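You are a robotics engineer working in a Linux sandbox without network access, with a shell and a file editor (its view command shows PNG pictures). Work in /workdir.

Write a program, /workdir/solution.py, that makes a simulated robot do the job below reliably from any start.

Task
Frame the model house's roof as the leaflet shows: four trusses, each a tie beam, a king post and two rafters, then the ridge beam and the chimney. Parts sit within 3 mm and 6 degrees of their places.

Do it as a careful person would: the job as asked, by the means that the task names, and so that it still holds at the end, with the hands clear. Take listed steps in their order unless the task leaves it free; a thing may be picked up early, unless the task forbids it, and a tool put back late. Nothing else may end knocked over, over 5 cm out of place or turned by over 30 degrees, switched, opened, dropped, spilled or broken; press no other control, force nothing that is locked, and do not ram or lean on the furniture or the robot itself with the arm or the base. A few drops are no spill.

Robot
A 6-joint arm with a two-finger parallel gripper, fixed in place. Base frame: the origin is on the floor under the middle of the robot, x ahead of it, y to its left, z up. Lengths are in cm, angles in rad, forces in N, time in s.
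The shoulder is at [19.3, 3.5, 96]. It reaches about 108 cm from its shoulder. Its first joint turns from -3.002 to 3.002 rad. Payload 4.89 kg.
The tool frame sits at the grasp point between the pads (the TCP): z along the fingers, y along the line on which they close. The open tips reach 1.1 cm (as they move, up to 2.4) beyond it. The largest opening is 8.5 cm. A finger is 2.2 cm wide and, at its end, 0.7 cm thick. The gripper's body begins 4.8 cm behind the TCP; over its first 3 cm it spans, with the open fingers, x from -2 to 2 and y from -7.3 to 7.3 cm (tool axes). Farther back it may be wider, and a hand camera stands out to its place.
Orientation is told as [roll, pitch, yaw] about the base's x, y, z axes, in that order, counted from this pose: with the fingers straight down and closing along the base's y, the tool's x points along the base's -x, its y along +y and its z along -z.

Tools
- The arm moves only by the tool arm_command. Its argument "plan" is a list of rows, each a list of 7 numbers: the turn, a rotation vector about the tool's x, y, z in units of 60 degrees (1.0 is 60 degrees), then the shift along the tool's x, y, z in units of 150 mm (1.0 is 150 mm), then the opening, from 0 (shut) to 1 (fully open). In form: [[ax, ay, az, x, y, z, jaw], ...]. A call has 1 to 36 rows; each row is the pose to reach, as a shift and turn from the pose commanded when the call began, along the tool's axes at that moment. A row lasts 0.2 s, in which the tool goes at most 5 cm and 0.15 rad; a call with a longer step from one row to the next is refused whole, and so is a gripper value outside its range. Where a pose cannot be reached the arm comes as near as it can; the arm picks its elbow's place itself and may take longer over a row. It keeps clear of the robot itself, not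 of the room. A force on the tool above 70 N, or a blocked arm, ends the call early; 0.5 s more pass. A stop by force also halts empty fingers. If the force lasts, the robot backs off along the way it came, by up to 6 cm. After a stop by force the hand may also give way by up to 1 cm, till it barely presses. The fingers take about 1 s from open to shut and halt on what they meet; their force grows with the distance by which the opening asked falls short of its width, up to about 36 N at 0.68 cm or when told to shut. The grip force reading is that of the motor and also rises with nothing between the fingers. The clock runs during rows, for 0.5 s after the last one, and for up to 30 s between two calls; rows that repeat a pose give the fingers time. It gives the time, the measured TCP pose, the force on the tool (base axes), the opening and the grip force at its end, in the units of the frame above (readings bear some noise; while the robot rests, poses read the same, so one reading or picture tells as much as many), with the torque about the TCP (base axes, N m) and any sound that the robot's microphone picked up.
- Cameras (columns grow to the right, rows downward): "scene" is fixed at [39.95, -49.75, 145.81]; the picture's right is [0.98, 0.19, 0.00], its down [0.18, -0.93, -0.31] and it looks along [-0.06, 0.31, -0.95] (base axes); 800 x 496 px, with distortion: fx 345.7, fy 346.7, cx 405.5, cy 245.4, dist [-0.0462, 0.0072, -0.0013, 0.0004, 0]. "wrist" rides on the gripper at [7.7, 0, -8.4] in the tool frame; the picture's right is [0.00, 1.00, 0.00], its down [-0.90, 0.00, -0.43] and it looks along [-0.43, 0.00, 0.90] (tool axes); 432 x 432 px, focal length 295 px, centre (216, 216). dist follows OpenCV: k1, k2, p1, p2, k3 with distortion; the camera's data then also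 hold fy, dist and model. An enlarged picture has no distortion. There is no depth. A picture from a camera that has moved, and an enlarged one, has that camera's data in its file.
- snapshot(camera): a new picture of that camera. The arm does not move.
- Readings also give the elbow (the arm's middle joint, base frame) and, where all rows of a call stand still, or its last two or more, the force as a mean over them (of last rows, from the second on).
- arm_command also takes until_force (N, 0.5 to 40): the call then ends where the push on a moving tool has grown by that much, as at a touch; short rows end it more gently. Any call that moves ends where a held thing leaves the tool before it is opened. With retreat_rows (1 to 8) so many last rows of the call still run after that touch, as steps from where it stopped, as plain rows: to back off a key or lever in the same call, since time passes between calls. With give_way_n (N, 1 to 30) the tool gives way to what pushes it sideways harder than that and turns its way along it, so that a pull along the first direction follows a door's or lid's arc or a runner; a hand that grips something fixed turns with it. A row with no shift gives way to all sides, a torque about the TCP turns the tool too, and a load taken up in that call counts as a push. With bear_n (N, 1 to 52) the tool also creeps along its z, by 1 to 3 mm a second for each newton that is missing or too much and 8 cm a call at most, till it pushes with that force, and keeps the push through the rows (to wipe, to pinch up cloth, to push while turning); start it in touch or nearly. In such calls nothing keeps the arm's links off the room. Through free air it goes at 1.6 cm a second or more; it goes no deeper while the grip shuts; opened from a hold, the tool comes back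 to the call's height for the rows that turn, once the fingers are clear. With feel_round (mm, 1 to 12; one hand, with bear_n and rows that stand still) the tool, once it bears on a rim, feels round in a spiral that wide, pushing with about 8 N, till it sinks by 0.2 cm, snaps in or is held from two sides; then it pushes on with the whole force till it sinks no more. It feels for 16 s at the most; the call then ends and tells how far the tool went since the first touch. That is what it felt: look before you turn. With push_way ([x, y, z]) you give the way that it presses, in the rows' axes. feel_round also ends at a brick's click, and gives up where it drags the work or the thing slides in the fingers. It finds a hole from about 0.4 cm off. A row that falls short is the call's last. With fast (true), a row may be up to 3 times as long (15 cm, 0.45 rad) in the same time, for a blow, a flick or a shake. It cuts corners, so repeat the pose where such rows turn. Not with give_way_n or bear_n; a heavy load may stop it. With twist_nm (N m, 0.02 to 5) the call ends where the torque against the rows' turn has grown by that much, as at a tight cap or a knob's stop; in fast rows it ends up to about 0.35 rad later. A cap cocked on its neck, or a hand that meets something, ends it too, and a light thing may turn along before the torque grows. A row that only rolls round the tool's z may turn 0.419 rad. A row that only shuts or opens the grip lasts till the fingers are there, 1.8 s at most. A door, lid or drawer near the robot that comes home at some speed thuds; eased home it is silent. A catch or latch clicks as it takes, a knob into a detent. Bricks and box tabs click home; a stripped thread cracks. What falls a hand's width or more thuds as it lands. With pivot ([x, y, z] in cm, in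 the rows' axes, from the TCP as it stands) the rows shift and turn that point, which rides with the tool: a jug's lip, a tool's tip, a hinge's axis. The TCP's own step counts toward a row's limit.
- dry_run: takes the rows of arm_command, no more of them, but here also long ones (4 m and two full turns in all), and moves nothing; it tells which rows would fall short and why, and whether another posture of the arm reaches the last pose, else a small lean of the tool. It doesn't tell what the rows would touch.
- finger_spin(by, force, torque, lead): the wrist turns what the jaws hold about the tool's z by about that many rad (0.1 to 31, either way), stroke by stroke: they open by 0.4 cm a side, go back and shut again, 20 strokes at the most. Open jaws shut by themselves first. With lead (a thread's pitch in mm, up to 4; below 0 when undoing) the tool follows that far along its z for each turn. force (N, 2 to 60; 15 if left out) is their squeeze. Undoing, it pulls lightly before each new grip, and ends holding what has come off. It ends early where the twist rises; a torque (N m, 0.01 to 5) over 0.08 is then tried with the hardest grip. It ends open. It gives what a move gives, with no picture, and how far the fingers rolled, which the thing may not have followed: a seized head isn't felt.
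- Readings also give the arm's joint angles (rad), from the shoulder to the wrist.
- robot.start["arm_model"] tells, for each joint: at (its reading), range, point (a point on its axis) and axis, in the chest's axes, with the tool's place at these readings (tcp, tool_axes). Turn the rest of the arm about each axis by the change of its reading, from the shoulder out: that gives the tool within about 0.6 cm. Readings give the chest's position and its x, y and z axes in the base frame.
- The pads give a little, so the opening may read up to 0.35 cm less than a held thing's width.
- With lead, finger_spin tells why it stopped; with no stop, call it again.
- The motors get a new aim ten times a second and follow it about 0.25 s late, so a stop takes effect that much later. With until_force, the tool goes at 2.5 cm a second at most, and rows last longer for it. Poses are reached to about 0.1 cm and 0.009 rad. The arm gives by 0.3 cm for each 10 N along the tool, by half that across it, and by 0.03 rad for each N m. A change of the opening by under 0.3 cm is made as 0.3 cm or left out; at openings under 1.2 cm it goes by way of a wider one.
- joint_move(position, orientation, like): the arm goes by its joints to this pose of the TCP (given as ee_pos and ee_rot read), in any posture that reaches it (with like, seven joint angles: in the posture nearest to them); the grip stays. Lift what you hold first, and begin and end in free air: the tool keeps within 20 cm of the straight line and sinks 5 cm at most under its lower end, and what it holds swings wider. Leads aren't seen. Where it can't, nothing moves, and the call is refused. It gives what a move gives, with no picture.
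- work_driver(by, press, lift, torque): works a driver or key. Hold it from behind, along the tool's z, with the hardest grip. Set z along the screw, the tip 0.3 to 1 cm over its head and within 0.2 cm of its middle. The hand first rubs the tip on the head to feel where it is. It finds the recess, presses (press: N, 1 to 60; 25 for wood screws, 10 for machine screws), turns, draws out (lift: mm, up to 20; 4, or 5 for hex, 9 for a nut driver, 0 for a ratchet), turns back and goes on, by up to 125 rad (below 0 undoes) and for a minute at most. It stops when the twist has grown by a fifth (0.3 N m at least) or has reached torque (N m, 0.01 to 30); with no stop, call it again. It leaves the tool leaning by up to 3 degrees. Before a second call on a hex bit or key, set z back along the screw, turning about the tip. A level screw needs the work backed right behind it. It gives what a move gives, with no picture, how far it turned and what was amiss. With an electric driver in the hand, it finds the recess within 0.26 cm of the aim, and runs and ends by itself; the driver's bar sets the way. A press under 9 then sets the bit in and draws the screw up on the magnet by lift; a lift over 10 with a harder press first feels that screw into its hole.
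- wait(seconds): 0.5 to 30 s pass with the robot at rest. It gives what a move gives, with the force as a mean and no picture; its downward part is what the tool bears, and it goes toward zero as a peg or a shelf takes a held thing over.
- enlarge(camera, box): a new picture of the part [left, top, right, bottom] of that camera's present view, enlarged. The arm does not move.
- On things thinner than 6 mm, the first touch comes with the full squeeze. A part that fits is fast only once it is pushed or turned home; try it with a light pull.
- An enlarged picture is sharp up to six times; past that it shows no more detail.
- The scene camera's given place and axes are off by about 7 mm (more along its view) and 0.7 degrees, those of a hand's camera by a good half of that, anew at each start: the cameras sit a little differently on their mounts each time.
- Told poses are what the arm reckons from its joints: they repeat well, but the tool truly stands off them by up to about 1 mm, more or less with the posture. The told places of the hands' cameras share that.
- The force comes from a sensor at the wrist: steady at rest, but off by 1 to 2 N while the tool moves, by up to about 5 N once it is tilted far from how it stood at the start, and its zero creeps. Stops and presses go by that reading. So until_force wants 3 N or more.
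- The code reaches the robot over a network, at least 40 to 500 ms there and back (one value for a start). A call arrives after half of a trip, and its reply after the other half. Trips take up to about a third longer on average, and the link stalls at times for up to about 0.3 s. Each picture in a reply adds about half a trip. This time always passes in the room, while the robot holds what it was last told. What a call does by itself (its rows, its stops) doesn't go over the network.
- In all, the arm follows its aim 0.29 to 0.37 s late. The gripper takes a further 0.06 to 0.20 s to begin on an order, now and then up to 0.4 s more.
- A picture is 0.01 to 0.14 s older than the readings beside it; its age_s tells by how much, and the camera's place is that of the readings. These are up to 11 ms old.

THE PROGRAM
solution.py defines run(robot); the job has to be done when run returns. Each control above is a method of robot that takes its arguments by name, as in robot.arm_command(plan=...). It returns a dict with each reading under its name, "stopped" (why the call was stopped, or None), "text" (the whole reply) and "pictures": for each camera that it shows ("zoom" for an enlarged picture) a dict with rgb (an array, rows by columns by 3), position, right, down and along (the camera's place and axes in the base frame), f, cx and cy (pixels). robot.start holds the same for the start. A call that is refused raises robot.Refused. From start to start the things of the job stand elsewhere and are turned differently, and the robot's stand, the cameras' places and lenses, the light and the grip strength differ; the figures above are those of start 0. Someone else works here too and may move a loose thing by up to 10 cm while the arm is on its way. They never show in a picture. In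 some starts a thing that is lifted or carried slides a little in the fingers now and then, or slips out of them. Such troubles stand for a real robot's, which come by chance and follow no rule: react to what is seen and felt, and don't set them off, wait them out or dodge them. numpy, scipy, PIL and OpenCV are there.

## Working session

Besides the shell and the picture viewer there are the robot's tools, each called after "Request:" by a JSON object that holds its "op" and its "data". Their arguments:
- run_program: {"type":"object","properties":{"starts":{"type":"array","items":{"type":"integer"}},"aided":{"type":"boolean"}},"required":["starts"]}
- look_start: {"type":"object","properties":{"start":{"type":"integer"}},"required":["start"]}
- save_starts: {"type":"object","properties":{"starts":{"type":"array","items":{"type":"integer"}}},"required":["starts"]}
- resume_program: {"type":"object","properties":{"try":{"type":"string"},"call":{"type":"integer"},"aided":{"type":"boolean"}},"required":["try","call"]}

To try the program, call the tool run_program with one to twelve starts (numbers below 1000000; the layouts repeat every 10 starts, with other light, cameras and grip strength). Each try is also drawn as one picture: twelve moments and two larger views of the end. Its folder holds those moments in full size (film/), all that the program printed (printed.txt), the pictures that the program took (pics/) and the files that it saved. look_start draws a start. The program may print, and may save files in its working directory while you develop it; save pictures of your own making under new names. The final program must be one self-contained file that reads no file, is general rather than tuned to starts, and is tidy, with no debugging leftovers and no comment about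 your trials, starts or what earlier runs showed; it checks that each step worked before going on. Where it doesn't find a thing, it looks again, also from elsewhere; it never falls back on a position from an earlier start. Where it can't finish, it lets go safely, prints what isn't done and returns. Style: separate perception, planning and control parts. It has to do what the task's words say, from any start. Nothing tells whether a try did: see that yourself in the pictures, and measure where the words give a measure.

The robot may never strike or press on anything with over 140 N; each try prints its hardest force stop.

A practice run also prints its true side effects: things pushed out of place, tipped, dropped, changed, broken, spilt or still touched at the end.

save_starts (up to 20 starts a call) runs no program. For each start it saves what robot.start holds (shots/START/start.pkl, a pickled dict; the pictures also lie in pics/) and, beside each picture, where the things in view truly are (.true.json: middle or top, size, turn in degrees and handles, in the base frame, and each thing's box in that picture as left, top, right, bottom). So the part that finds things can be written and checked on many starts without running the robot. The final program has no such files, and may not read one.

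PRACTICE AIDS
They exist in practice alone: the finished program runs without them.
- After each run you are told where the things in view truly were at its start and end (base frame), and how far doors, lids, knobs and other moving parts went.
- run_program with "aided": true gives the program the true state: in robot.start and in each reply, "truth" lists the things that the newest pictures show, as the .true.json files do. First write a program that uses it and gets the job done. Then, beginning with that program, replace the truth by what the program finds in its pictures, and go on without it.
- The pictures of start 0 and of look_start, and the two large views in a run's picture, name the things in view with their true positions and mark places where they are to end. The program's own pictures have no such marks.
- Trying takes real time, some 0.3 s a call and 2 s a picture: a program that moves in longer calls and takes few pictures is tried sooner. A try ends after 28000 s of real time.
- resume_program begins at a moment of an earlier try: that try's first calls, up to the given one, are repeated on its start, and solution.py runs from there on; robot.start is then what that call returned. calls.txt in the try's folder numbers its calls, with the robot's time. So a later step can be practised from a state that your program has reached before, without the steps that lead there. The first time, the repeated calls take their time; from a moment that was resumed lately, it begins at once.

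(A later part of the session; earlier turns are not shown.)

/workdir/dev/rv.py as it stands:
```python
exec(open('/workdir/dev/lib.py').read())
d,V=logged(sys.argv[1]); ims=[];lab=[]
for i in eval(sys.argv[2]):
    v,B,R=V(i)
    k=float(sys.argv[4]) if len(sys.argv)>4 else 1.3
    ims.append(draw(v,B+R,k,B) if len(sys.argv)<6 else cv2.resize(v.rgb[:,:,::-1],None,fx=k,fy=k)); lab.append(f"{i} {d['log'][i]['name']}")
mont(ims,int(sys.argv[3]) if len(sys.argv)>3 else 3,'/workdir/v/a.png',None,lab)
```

```bash
cd /workdir; cut -c1-260 runs/017_start12/log.txt
```

```text
[4 t=6] find_house True [47.6  46.86 73.84][ 0.   0.  45.7] 1.4s
[42 t=60] calibrated [47.63 46.98 74.02][-0.  -0.1 46.2] [-0.12  0.11 -0.2 ][-0.1  0.2 -0.5] 0.84 [0.011 0.    4.564] 2.8s
[42 t=60] detect leaflet [([65.2, 72.5, 88.0], 0.91, True)] missing 0 2.3s
[42 t=60] detect chimney [([30.5, 84.2, 80.5], 0.84, True)] missing 0 0.7s
[42 t=60] detect rack [([22.5, 63.8, 76.4], 0.75, True), ([12.3, 73.9, 76.4], 0.61, True)] missing 0 4.3s
[42 t=60] detect post [([59.6, 5.9, 79.5], 0.84, True), ([66.7, 12.0, 79.5], 0.83, True), ([63.2, 9.0, 79.5], 0.83, True), ([70.3, 15.1, 79.5], 0.8, True)] missing 0 1.6s
[42 t=60] detect stand [([64.9, 10.5, 74.9], 0.8, True)] missing 0 1.2s
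[42 t=60] detect holder [([29.6, 77.6, 75.0], 0.79, True)] missing 0 0.6s
[42 t=60] detect tie [([69.1, 49.5, 74.7], 0.87, True), ([56.6, 28.6, 74.7], 0.85, True), ([58.7, 17.9, 74.7], 0.83, True), ([53.4, 32.9, 74.7], 0.82, True)] missing 0 3.8s
[42 t=60] detect ridge [([36.6, 29.7, 74.9], 0.75, True)] missing 0 1.4s
[42 t=60] detect rafter [([14.2, 75.4, 77.1], 0.88, False), ([10.9, 72.1, 77.1], 0.86, False), ([26.1, 51.2, 74.7], 0.86, True), ([34.5, 68.8, 74.7], 0.83, True), ([43.0, 66.9, 74.7], 0.79, True), ([2.9, 62.8, 74.7], 0.88, True), ([20.2, 85.1, 74.9], 0.79, Fal
[46 t=98]   examine pic 22 rack True 0.75 True [12.6  73.71 74.02][  0.   0. 135.] moved [ 0.07 -0.04  0.  ][-0.  0.  0.]
[50 t=104]   examine pic 24 rafter False 0.48 False [12.81 59.4  75.63][  31.8  -19.8 -126.9] moved [-0.  0.  0.][-0.  0. -0.]
[80 t=145] detect rafter [([12.6, 59.6, 75.2], 0.88, False)] missing 0 3.4s
[80 t=145] --- checkpoint 80 built 0
[80 t=145]  route tie [53.4 32.9 74.7] 4.6 [(1.4, np.float64(2.2), 'house', 'lean 0 camz 0.00')] 3.0s
[80 t=145] TAKE tie [53.42 32.88 74.72][-0. -0. 45.] tip [1.7 0.  0. ] lean 0 camz 0.00
[82 t=158]   follow pic 40 tie True 0.88 True [53.41 32.89 74.72][-0. -0. 45.] moved [-0.    0.01 -0.  ][-0. -0. -0.]
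[85 t=165]   grip 0 gap 1.41 28.6 F [-0.8, 0.4, -0.3]
[86 t=167] PUT tie beam 1
[88 t=169]   load pic 41 0.82 moved [-0.04  0.    0.  ][-0.  -0.2 -0. ] 0.0s
[88 t=169]   house 0.56 moved [-0.16  0.49  0.02][ 0.   0.  -0.1] offset [ 0.002 -0.    -0.108] 
[88 t=169]   sight: load is off by [ 0.17 -0.46  5.37][ 0.3  0.4 -0.1]
[91 t=173]   load pic 42 0.77 moved [0. 0. 0.][-0.  -0.2 -0. ] 0.0s
[91 t=173]   house 0.57 moved [0.02 0.02 0.  ][-0.  -0.  -0.1] offset [ 0.001 -0.003 -0.   ] 
[91 t=173]   sight: load is off by [ 0.01 -0.    3.08][0.1 0.  0.1]
[92 t=178]    send 19 {'until_force': 10.0, 'give_way_n': 3.0} True off [ 0.05 -0.01  0.21] 0.034 F [-1.5, 0.4, 3.5] M [-0.25, 0.01, 0.0] gap 1.41 None  
[93 t=178]   load pic 43 0.72 moved [ 0.1  -0.01 -0.09][ -0.  -15.8   0. ] 0.1s
[93 t=178]   house 0.54 moved [ 0.01  0.03 -0.  ][ 0.  -0.  -0.1] offset [ 0.002 -0.003  0.001] 
[93 t=178]   sight: load is off by [-0.14 -0.05  0.54][ 0.3 17.7  0.1]
[95 t=180]   load pic 44 0.82 moved [ 0.04  0.   -0.02][-0.   0.1  0.1] 0.0s
[95 t=180]   house 0.57 moved [ 0.   -0.02  0.  ][-0.   0.   0.1] offset [-0.002  0.002 -0.002] 
[95 t=180]   sight: load is off by [-0.12 -0.01  4.28][ 0.4 17.2  0.1]
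[98 t=184]   load pic 45 0.72 moved [-0.01  0.01 -0.  ][ 0.  0. -0.] 0.0s
[98 t=184]   house 0.50 moved [ 0.03 -0.02 -0.  ][ 0. -0.  0.] offset [-0.004 -0.001 -0.   ] 
[98 t=184]   sight: load is off by [-0.03  0.01  2.91][-0.1  0.  -0. ]
[99 t=189]    send 17 {'until_force': 10.0, 'give_way_n': 3.0} False off [-0.06  0.03  0.16] 0.049 F [-1.0, 0.9, 3.7] M [-0.39, 0.04, -0.02] gap 1.41 None [] 
[100 t=189]   load pic 46 0.71 moved [ 0.31 -0.   -0.09][  0.  -19.2  -0.1] 0.2s
[100 t=189]   house 0.48 moved [-0.01  0.02 -0.  ][0.  0.  0.1] offset [ 0.002 -0.     0.006] 
[100 t=189]   sight: load is off by [-0.    0.04  0.65][-0.1 22.   0.1]
[102 t=192]   load pic 47 0.80 moved [ 0.02  0.   -0.03][-0.   0.4  0. ] 0.0s
[102 t=192]   house 0.52 moved [-0.   -0.01  0.  ][-0.  0. -0.] offset [-0.001  0.001 -0.005] 
[102 t=192]   sight: load is off by [-0.    0.02  4.52][-0.1 21.2  0. ]
[105 t=197]   load pic 48 0.82 moved [ 0.   -0.    0.01][-0. -0.  0.] 0.0s
[105 t=197]   house 0.49 moved [-0.22 -0.04 -0.  ][0. 0. 0.] offset [0.014 0.021 0.03 ] 
[105 t=197]   sight: load is off by [0.31 0.04 2.94][ 0.   0.3 -0.1]
[107 t=203]    send 21 {'until_force': 10.0, 'give_way_n': 3.0} False off [ 0.06 -0.    0.29] 0.047 F [-0.8, 3.1, 2.9] M [-0.53, 0.04, -0.16] gap 1.41 None [] 
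[108 t=203]   load pic 49 0.75 moved [-0.2 -0.   0.4][ -0.  -16.5  -0. ] 0.1s
[108 t=203]   house 0.47 moved [-0.25  0.05 -0.  ][ 0.   0.  -0.3] offset [0.024 0.015 0.032] 
[108 t=203]   sight: load is off by [ 0.22 -0.11 -0.02][-0.2 19.2  0.1]
[110 t=206]   load pic 50 0.73 moved [ 0.23  0.   -0.25][ 0.  -4.5 -0. ] 0.0s
[110 t=206]   house 0.53 moved [ 0.28 -0.01 -0.  ][ 0.  -0.   0.1] offset [-0.001 -0.     0.005] 
[110 t=206]   sight: load is off by [-0.09 -0.07  4.09][-0.2 23.2  0. ]
[110 t=206] !!! Trying again: the hand has no room to put the tie down.
[110 t=206]  route tie [53.5 40.7 84. ] 9.0 [(1.4, np.float64(0.0), 'holder', 'lean 34 camz -0.56'), (1.4, np.float64(3.0), 'house', 'lean 30 camz -0.50')] 0.1s
[110 t=206] PUT holder
[112 t=214]   load pic 51 0.93 moved [-0.01 -0.01 -0.01][-0.1  0.1  0. ] 0.0s
[112 t=214]   follow pic 51 holder True 0.90 True [29.59 77.67 74.02][ -0.   -0.  135.1] moved [ 0.06 -0.06  0.  ][-0. -0. -0.]
[112 t=214]   sight: load is off by [-4.97  0.06  0.02][ 0.1  0.1 -0.2]
[115 t=217]   load pic 52 0.92 moved [ 0.01 -0.   -0.01][-0.   0.1  0. ] 0.0s
[115 t=217]   follow pic 52 holder True 0.94 True [29.62 77.67 74.02][ -0.   -0.  135.1] moved [-0.02 -0.02  0.  ][-0. -0. -0.]
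[115 t=217]   sight: load is off by [-2.4  -0.03  0.  ][-0.  -0.2  0.2]
[117 t=223]    send 19 {'until_force': 5.0, 'give_way_n': 3.0} False off [0.02 0.04 0.48] 0.005 F [-0.6, 3.4, -0.5] M [-0.3, -0.14, -0.19] gap 1.41 stopped in row 19: the force on the tool changed by as much as was asked; the commanded pose now lies on the row
[118 t=223]   load pic 53 0.91 moved [ 0.01  0.   -0.  ][-0.   0.1  0. ] 0.0s
[118 t=223]   follow pic 53 holder True 0.95 True [29.62 77.65 74.02][ -0.   -0.  135.1] moved [-0.01  0.02  0.  ][-0. -0.  0.]
[118 t=223]   sight: load is off by [-0.12 -0.03 -0.05][ 0.  -0.3  0.2]
[119 t=225]   grip 3.0 gap 3.0 0.0 F [-0.8, 3.1, -1.0]
[121 t=228]   follow pic 54 tie True 0.94 False [29.64 77.63 84.5 ][  -3.8   89.6 -138.5] moved [0.04 0.07 0.04][-0.1 -0.1 -0.2]
[121 t=228] --- checkpoint 121 built 0
[121 t=228]  route tie [29.6 77.6 84.5] 5.0 [(1.4, np.float64(3.0), 'house', 'lean 45 camz 0.71')] 0.1s
[121 t=228] TAKE tie [29.64 77.63 84.5 ][  -3.8   89.6 -138.5] tip [-0.9  0.  -0.8] lean 45 camz -0.70
[123 t=231]   follow pic 55 tie True 0.91 False [29.72 77.72 84.41][  -0.6   88.5 -135.3] moved [ 0.09 -0.01 -0.13][-0.  -1.1  0. ]
[126 t=237]   grip 0 gap 1.41 28.3 F [-0.4, 3.4, -1.0]
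[127 t=240] PUT tie beam 1
[129 t=246]   load pic 56 0.87 moved [-0.05  0.01 -0.01][ 0.2 -1.  -0.1] 0.0s
[129 t=246]   house 0.26 moved [-0.12  0.01  0.  ][0.  0.  0.1] offset [ 0.01   0.009 -0.007] 
[129 t=246]   sight: load is off by [-0.25  0.04  5.39][0.1 1.1 0.5]
[132 t=249]   load pic 57 0.87 moved [ 0.01  0.   -0.01][ 0.  -0.1 -0. ] 0.0s
[132 t=249]   house 0.26 moved [-0.11 -0.01  0.  ][-0.   0.  -0.1] offset [ 0.007  0.009 -0.01 ] 
[132 t=249]   sight: load is off by [-0.18  0.03  3.01][-0.2  0.4  0.1]
[134 t=255]    send 21 {'until_force': 10.0, 'give_way_n': 3.0} False off [-0.02  0.04 -0.  ] 0.049 F [0.8, -2.4, 2.3] M [0.17, 0.15, -0.17] gap 1.41 None [] 
[135 t=255]   load pic 58 0.81 moved [-0.06  0.01  0.27][-0.1 20.4  0.2] 0.3s
[135 t=255]   house 0.23 moved [-0.07  0.02  0.  ][ 0.  0. -0.] offset [ 0.008  0.004 -0.   ] 
[135 t=255]   sight: load is off by [-0.07 -0.02  0.05][  0.2 -23.2   0.1]
[137 t=259]   load pic 59 0.91 moved [-0.01  0.   -0.  ][-0.   0.1  0. ] 0.0s
[137 t=259]   house 0.25 moved [ 0.03 -0.01 -0.  ][ 0. -0.  0.] offset [-0.003 -0.001  0.003] 
[137 t=259]   sight: load is off by [-0.06 -0.02  4.22][  0.2 -22.9   0. ]
[139 t=267]    send 21 {'until_force': 10.0, 'give_way_n': 3.0} True off [-0.02 -0.06  0.17] 0.036 F [-0.4, -2.0, 4.1] M [0.13, 0.09, -0.03] gap 1.41 None  
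[140 t=267]   load pic 60 0.71 moved [-0.28 -0.02  0.34][-0.  22.4 -0. ] 0.2s
[140 t=267]   house 0.38 moved [ 0.08  0.   -0.  ][ 0.  -0.   0.1] offset [-0.006 -0.006  0.006] 
[140 t=267]   sight: load is off by [0.   0.07 0.06][  0.1 -24.5   0.3]
[142 t=270]   load pic 61 0.93 moved [ 0.01 -0.   -0.  ][-0. -0.  0.] 0.0s
[142 t=270]   house 0.31 moved [0.04 0.01 0.  ][-0.   0.  -0.1] offset [-0.002 -0.004 -0.009] 
[142 t=270]   sight: load is off by [0.03 0.07 3.83][  0.1 -23.9   0.3]
[144 t=278]    send 21 {'until_force': 10.0, 'give_way_n': 3.0} True off [0.03 0.05 0.14] 0.035 F [-0.8, -0.7, 3.7] M [-0.09, 0.03, 0.02] gap 1.41 None  
[145 t=278]   load pic 62 0.76 moved [-0.2   0.    0.17][ 0.  20.6 -0.1] 0.0s
[145 t=278]   house 0.71 moved [-0.05 -0.02  0.  ][0.  0.  0.1] offset [ 0.002  0.006 -0.002] 
[145 t=278]   sight: load is off by [-0.17 -0.02  0.14][  0.4 -22.6  -0.3]
[147 t=281]   load pic 63 0.87 moved [ 0.   -0.   -0.01][-0.  -0.2  0. ] 0.0s
[147 t=281]   house 0.54 moved [ 0.02  0.   -0.  ][-0. -0. -0.] offset [-0.001 -0.002  0.001] 
[147 t=281]   sight: load is off by [-0.12  0.    4.05][  0.4 -21.8  -0.3]
[150 t=286]   load pic 64 0.82 moved [-0.01  0.   -0.  ][-0.   0.1 -0. ] 0.0s
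[150 t=286]   house 0.46 moved [-0.05  0.01 -0.  ][0.  0.  0.1] offset [0.004 0.004 0.02 ] 
[150 t=286]   sight: load is off by [-0.06  0.02  2.99][ 0.1 -0.2  0.2]
[152 t=292]    send 20 {'until_force': 10.0, 'give_way_n': 3.0} True off [ 0.01 -0.01  0.18] 0.011 F [-0.3, 1.1, 4.1] M [-0.32, 0.15, -0.02] gap 1.41 None  
[153 t=292]   load pic 65 0.72 moved [-0.27 -0.01 -0.03][ 0.  21.6  0.1] 0.3s
[153 t=292]   house 0.44 moved [ 0.02  0.02 -0.  ][0. 0. 0.] offset [ 0.    -0.003  0.002] 
[153 t=292]   sight: load is off by [-0.09  0.05  0.33][  0.1 -22.2   0.1]
[155 t=295]   load pic 66 0.87 moved [ 0.15 -0.    0.12][0.  1.4 0. ] 0.0s
[155 t=295]   house 0.30 moved [ 0.03 -0.02  0.  ][-0. -0. -0.] offset [-0.004 -0.001 -0.002] 
[155 t=295]   sight: load is off by [0.05 0.03 3.98][  0.1 -23.1   0.1]
[158 t=300]   load pic 67 0.95 moved [-0.01  0.01 -0.  ][-0.  -0.1 -0. ] 0.0s
[158 t=300]   house 0.25 moved [-0.   -0.04 -0.  ][-0.   0.  -0.1] offset [-0.003  0.003  0.019] 
[158 t=300]   sight: load is off by [-0.05 -0.07  3.01][-0.3 -0.1  0.2]
[160 t=306]    send 21 {'until_force': 10.0, 'give_way_n': 3.0} True off [-0.04  0.04  0.3 ] 0.039 F [1.0, 3.0, 3.1] M [-0.44, 0.07, -0.11] gap 1.41 None  
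[161 t=306]   load pic 68 0.63 moved [ 0.44 -0.   -0.56][-0.  22.6 -0. ] 0.5s
[161 t=306]   house 0.32 moved [-0.01  0.05  0.  ][ 0.  -0.   0.1] offset [ 0.005 -0.003 -0.009] 
[161 t=306]   sight: load is off by [0.86 0.01 0.46][  0.7 -24.7  -0.7]
[162 t=310] !!! Trying again: the tie does not go into its place.
[162 t=310]  route tie [52.7 40.1 84.1] 8.0 [(1.4, np.float64(0.0), 'holder', 'lean 27 camz 0.46'), (1.4, np.float64(3.0), 'house', 'lean 30 camz -0.50')] 0.1s
[162 t=310] PUT holder
[164 t=318]   load pic 69 0.80 moved [-0.26  0.    0.21][-0.  -0.8 -0. ] 0.0s
[164 t=318]   follow pic 69 holder True 0.92 True [29.63 77.67 74.02][ -0.   -0.  134.8] moved [ 0.   -0.02  0.  ][-0.  -0.  -0.4]
[164 t=318]   sight: load is off by [ 4.71 -0.03 -0.09][ 0.3  0.9 -0.4]
[167 t=321]   load pic 70 0.87 moved [-0.01  0.    0.01][-0.  -0.1 -0. ] 0.0s
[167 t=321]   follow pic 70 holder True 0.79 True [29.64 77.67 74.02][ -0.   -0.  135.1] moved [-0.01 -0.01 -0.  ][ 0.  -0.   0.4]
[167 t=321]   sight: load is off by [ 2.57 -0.03 -0.04][-0.6 -0.2  0.1]
[169 t=324]    send 18 {'until_force': 5.0, 'give_way_n': 3.0} False off [0.03 0.   2.91] 0.006 F [0.3, 2.5, -0.1] M [-0.24, -0.04, -0.09] gap 1.41 stopped in row 6: the force on the tool changed by as much as was asked; the commanded pose now lies on the row'
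[170 t=324]   load pic 71 0.87 moved [-0.01  0.    0.01][-0. -0. -0.] 0.0s
[170 t=324]   follow pic 71 holder True 0.75 True [29.64 77.67 74.02][ -0.   -0.  135.2] moved [ 0.  0. -0.][0.  0.  0.1]
[170 t=324]   sight: load is off by [ 2.55 -0.03 -0.02][-0.2 -0.3  0.1]
[172 t=325]   load pic 72 0.87 moved [-0.    0.    0.01][-0.  0. -0.] 0.0s
[172 t=325]   follow pic 72 holder True 0.79 True [29.65 77.66 74.02][ -0.   -0.  135.3] moved [-0.01  0.    0.  ][0.  0.  0.1]
[172 t=325]   sight: load is off by [ 3.24 -0.02 -0.04][-0.3 -0.2  0.1]
[175 t=328]   load pic 73 0.87 moved [-0.    0.    0.01][-0.  0. -0.] 0.0s
[175 t=328]   follow pic 73 holder True 0.77 True [29.64 77.66 74.02][ -0.   -0.  135.2] moved [-0.    0.01 -0.  ][ 0.   0.  -0.1]
[175 t=328]   sight: load is off by [ 2.52 -0.01 -0.05][-0.2 -0.3  0.1]
[177 t=334]    send 19 {'until_force': 5.0, 'give_way_n': 3.0} False off [0.   0.02 0.9 ] 0.006 F [0.6, 2.1, -0.7] M [-0.19, 0.01, -0.03] gap 1.41 stopped in row 18: the force on the tool changed by as much as was asked; the commanded pose now lies on the row'
[178 t=334]   load pic 74 0.87 moved [-0.    0.    0.01][-0. -0. -0.] 0.0s
[178 t=334]   follow pic 74 holder True 0.83 True [29.64 77.67 74.02][ -0.   -0.  135.4] moved [ 0.02 -0.01  0.  ][-0.  -0.   0.2]
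[178 t=334]   sight: load is off by [ 0.54  0.   -0.01][ 0.1  0.1 -0.1]
[179 t=336]   grip 3.0 gap 3.0 0.0 F [0.1, 2.0, -1.1]
[181 t=339]   follow pic 75 tie True 0.71 False [29.71 77.79 84.69][-165.   -89.6 -149.5] moved [-0.27  0.02 -0.12][-0.1 -0.5  0.2]
[181 t=339] --- checkpoint 181 built 0
[181 t=339]  route tie [29.7 77.8 84.7] 5.0 [(1.4, np.float64(3.0), 'house', 'lean 45 camz 0.71')] 0.1s
[181 t=339] TAKE tie [29.71 77.79 84.69][-165.   -89.6 -149.5] tip [ 0.9  0.  -0.8] lean 45 camz -0.71
[183 t=348]   follow pic 76 tie True 0.93 False [29.71 77.82 84.44][  4.7 -89.5  40.7] moved [-0.26  0.02 -0.02][-0.   0.9 -0.2]
[186 t=354]   grip 0 gap 1.41 28.4 F [1.1, 3.8, -1.1]
[187 t=356] PUT tie beam 1
[189 t=362]   load pic 77 0.91 moved [-0.01  0.   -0.01][ 0.  -0.3 -0. ] 0.0s
[189 t=362]   house 0.27 moved [-0.13 -0.02  0.  ][0. 0. 0.] offset [0.009 0.012 0.   ] 
[189 t=362]   sight: load is off by [ 0.19 -0.04  5.58][-0.2 -0.6  0. ]
[192 t=366]   load pic 78 0.91 moved [ 0.01 -0.   -0.01][-0.  -0.1  0. ] 0.0s
[192 t=366]   house 0.23 moved [ 0.03 -0.01 -0.  ][-0.   0.  -0.1] offset [-0.003 -0.002 -0.   ] 
[192 t=366]   sight: load is off by [-0.06 -0.02  2.98][ 0.  -0.2 -0.1]
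[194 t=372]    send 21 {'until_force': 10.0, 'give_way_n': 3.0} True off [0.06 0.03 0.14] 0.020 F [-0.7, -2.9, 2.9] M [0.33, -0.08, -0.08] gap 1.41 None  
[195 t=372]   load pic 79 0.73 moved [-0.04  0.01  0.01][ 0.  18.8 -0.1] 0.2s
[195 t=372]   house 0.23 moved [-0.1 -0.   0. ][-0.   0.  -0.2] offset [ 0.008  0.008 -0.014] 
[195 t=372]   sight: load is off by [ 0.36 -0.02  0.25][-0.  19.9  0.5]
[197 t=375]   load pic 80 0.93 moved [ 0.05  0.   -0.03][-0.   1.2  0. ] 0.0s
[197 t=375]   house 0.24 moved [ 0.05  0.02 -0.  ][ 0.  -0.   0.1] offset [-0.003 -0.006  0.006] 
[197 t=375]   sight: load is off by [ 0.26 -0.02  4.3 ][-0.  21.1  0.3]
[199 t=384]    send 21 {'until_force': 10.0, 'give_way_n': 3.0} False off [-0.02 -0.04  0.45] 0.026 F [-0.2, -1.2, -0.4] M [0.17, -0.02, -0.03] gap 1.41 stopped in row 21: the force on the tool changed by as much as was asked; the commanded pose now lies on th
[200 t=384]   load pic 81 0.71 moved [-0.17 -0.02  0.56][-0.  22.8  0.1] 0.1s
[200 t=384]   house 0.35 moved [ 0.05 -0.   -0.  ][-0. -0. -0.] offset [-0.004 -0.004  0.001] 
[200 t=384]   sight: load is off by [-0.   -0.02  0.13][-0.1 24.3  0. ]
[202 t=386]   load pic 82 0.89 moved [0.   0.   0.01][-0. -0.  0.] 0.0s
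[202 t=386]   house 0.28 moved [ 0.   -0.01  0.  ][-0.   0.  -0.3] offset [-0.    -0.    -0.003] 
[202 t=386]   sight: load is off by [ 0.1  -0.03  3.81][-0.1 24.3  0.3]
[204 t=395]    send 21 {'until_force': 10.0, 'give_way_n': 3.0} False off [0.12 0.02 0.2 ] 0.047 F [-1.1, 0.3, 3.2] M [-0.21, 0.0, 0.02] gap 1.41 None [] 
[205 t=395]   load pic 83 0.82 moved [-0.21  0.    0.28][-0.  20.5 -0.1] 0.0s
[205 t=395]   house 0.70 moved [ 0.02 -0.   -0.  ][ 0.  -0.   0.2] offset [-0.002 -0.001  0.   ] 
[205 t=395]   sight: load is off by [ 0.13 -0.07  0.13][ 0.3 23.1  0.2]
[207 t=398]   load pic 84 0.90 moved [ 0. -0.  0.][ 0. -0.  0.] 0.0s
[207 t=398]   house 0.51 moved [ 0.02 -0.   -0.  ][-0.   0.  -0.1] offset [-0.002 -0.002  0.021] 
[207 t=398]   sight: load is off by [-0.01  0.03  3.96][ 0.2 22.7  0.3]
[210 t=402]   load pic 85 0.80 moved [-0.02  0.   -0.  ][-0.   0.1 -0. ] 0.0s
[210 t=402]   house 0.47 moved [-0.05 -0.01 -0.01][0.  0.  0.1] offset [0.003 0.005 0.05 ] 
[210 t=402]   sight: load is off by [0.04 0.02 2.96][ 0.  -0.  -0.2]
[211 t=407]    send 18 {'until_force': 10.0, 'give_way_n': 3.0} True off [-0.01 -0.01  0.26] 0.023 F [-1.9, 1.4, 3.2] M [-0.32, -0.09, -0.1] gap 1.41 None  
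[212 t=407]   load pic 86 0.74 moved [-0.29 -0.02 -0.02][ 0.1 20.7  0.1] 0.3s
[212 t=407]   house 0.47 moved [ 0.01  0.03 -0.  ][0.  0.  0.1] offset [ 0.001 -0.003  0.003] 
[212 t=407]   sight: load is off by [ 0.07 -0.05  0.39][-0.2 22.  -0.6]
[214 t=410]   load pic 87 0.83 moved [-0.   -0.02  0.  ][0.1 0.  0.1] 0.0s
[214 t=410]   house 0.33 moved [-0.13 -0.   -0.01][ 0.   0.  -0.2] offset [0.01  0.01  0.044] 
[214 t=410]   sight: load is off by [ 0.26 -0.08  4.16][-0.2 21.7 -0.4]
[217 t=415]   load pic 88 0.80 moved [-0.02 -0.   -0.02][ 0.  -0.2  0. ] 0.0s
[217 t=415]   house 0.32 moved [ 0.14 -0.01 -0.01][0.  0.  0.4] offset [-0.013 -0.009  0.038] 
[217 t=415]   sight: load is off by [-0.2   0.06  2.95][ 0.1 -0.5 -0.2]
[219 t=421]    send 21 {'until_force': 10.0, 'give_way_n': 3.0} False off [ 0.01 -0.01  0.57] 0.036 F [-0.2, 3.0, 0.5] M [-0.12, -0.17, -0.06] gap 1.41 stopped in row 21: the force on the tool changed by as much as was asked; the commanded pose now lies on the
[220 t=421]   load pic 89 0.77 moved [-0.79  0.   -0.11][ 0. 16. -0.] 0.3s
[220 t=421]   house 0.42 moved [-0.09  0.02 -0.01][ 0.   0.  -0.4] offset [0.01  0.005 0.044] 
[220 t=421]   sight: load is off by [ 0.65 -0.03  1.02][ 0.3 18.1  0.4]
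[221 t=424] !!! Trying again: the tie does not go into its place.
[221 t=424]  route tie [53.7 41.  84.4] 8.2 [(1.4, np.float64(0.0), 'holder', 'lean 36 camz 0.58'), (1.4, np.float64(3.0), 'house', 'lean 30 camz -0.50')] 0.1s
[221 t=424] PUT holder
[223 t=432]   load pic 90 0.99 moved [-0.02 -0.   -0.02][-0.   0.4 -0. ] 0.0s
[223 t=432]   follow pic 90 holder False 0.46 True [29.64 77.67 74.02][ -0.   -0.  135.4] moved [0. 0. 0.][-0.  0.  0.]
[223 t=432] !!! Trying again: the holder is not where it was.
[223 t=432] !!! Not done: tie beam 1, tie beam 2, tie beam 3, tie beam 4, king post 1, king post 2, king post 3, king post 4, rafter 1 on the chimney's side, rafter 2 on the chimney's side, rafter 3 on the chimney's side, rafter 4 on the chimney's side, rafter
[223 t=432] END cpu 55
```

```bash
cd /workdir; export OMP_NUM_THREADS=1 OPENBLAS_NUM_THREADS=1; python3 dev/rv.py 017 "(33,40,41,42,43,56)" 3 1.2
```

```text
(no output)
```

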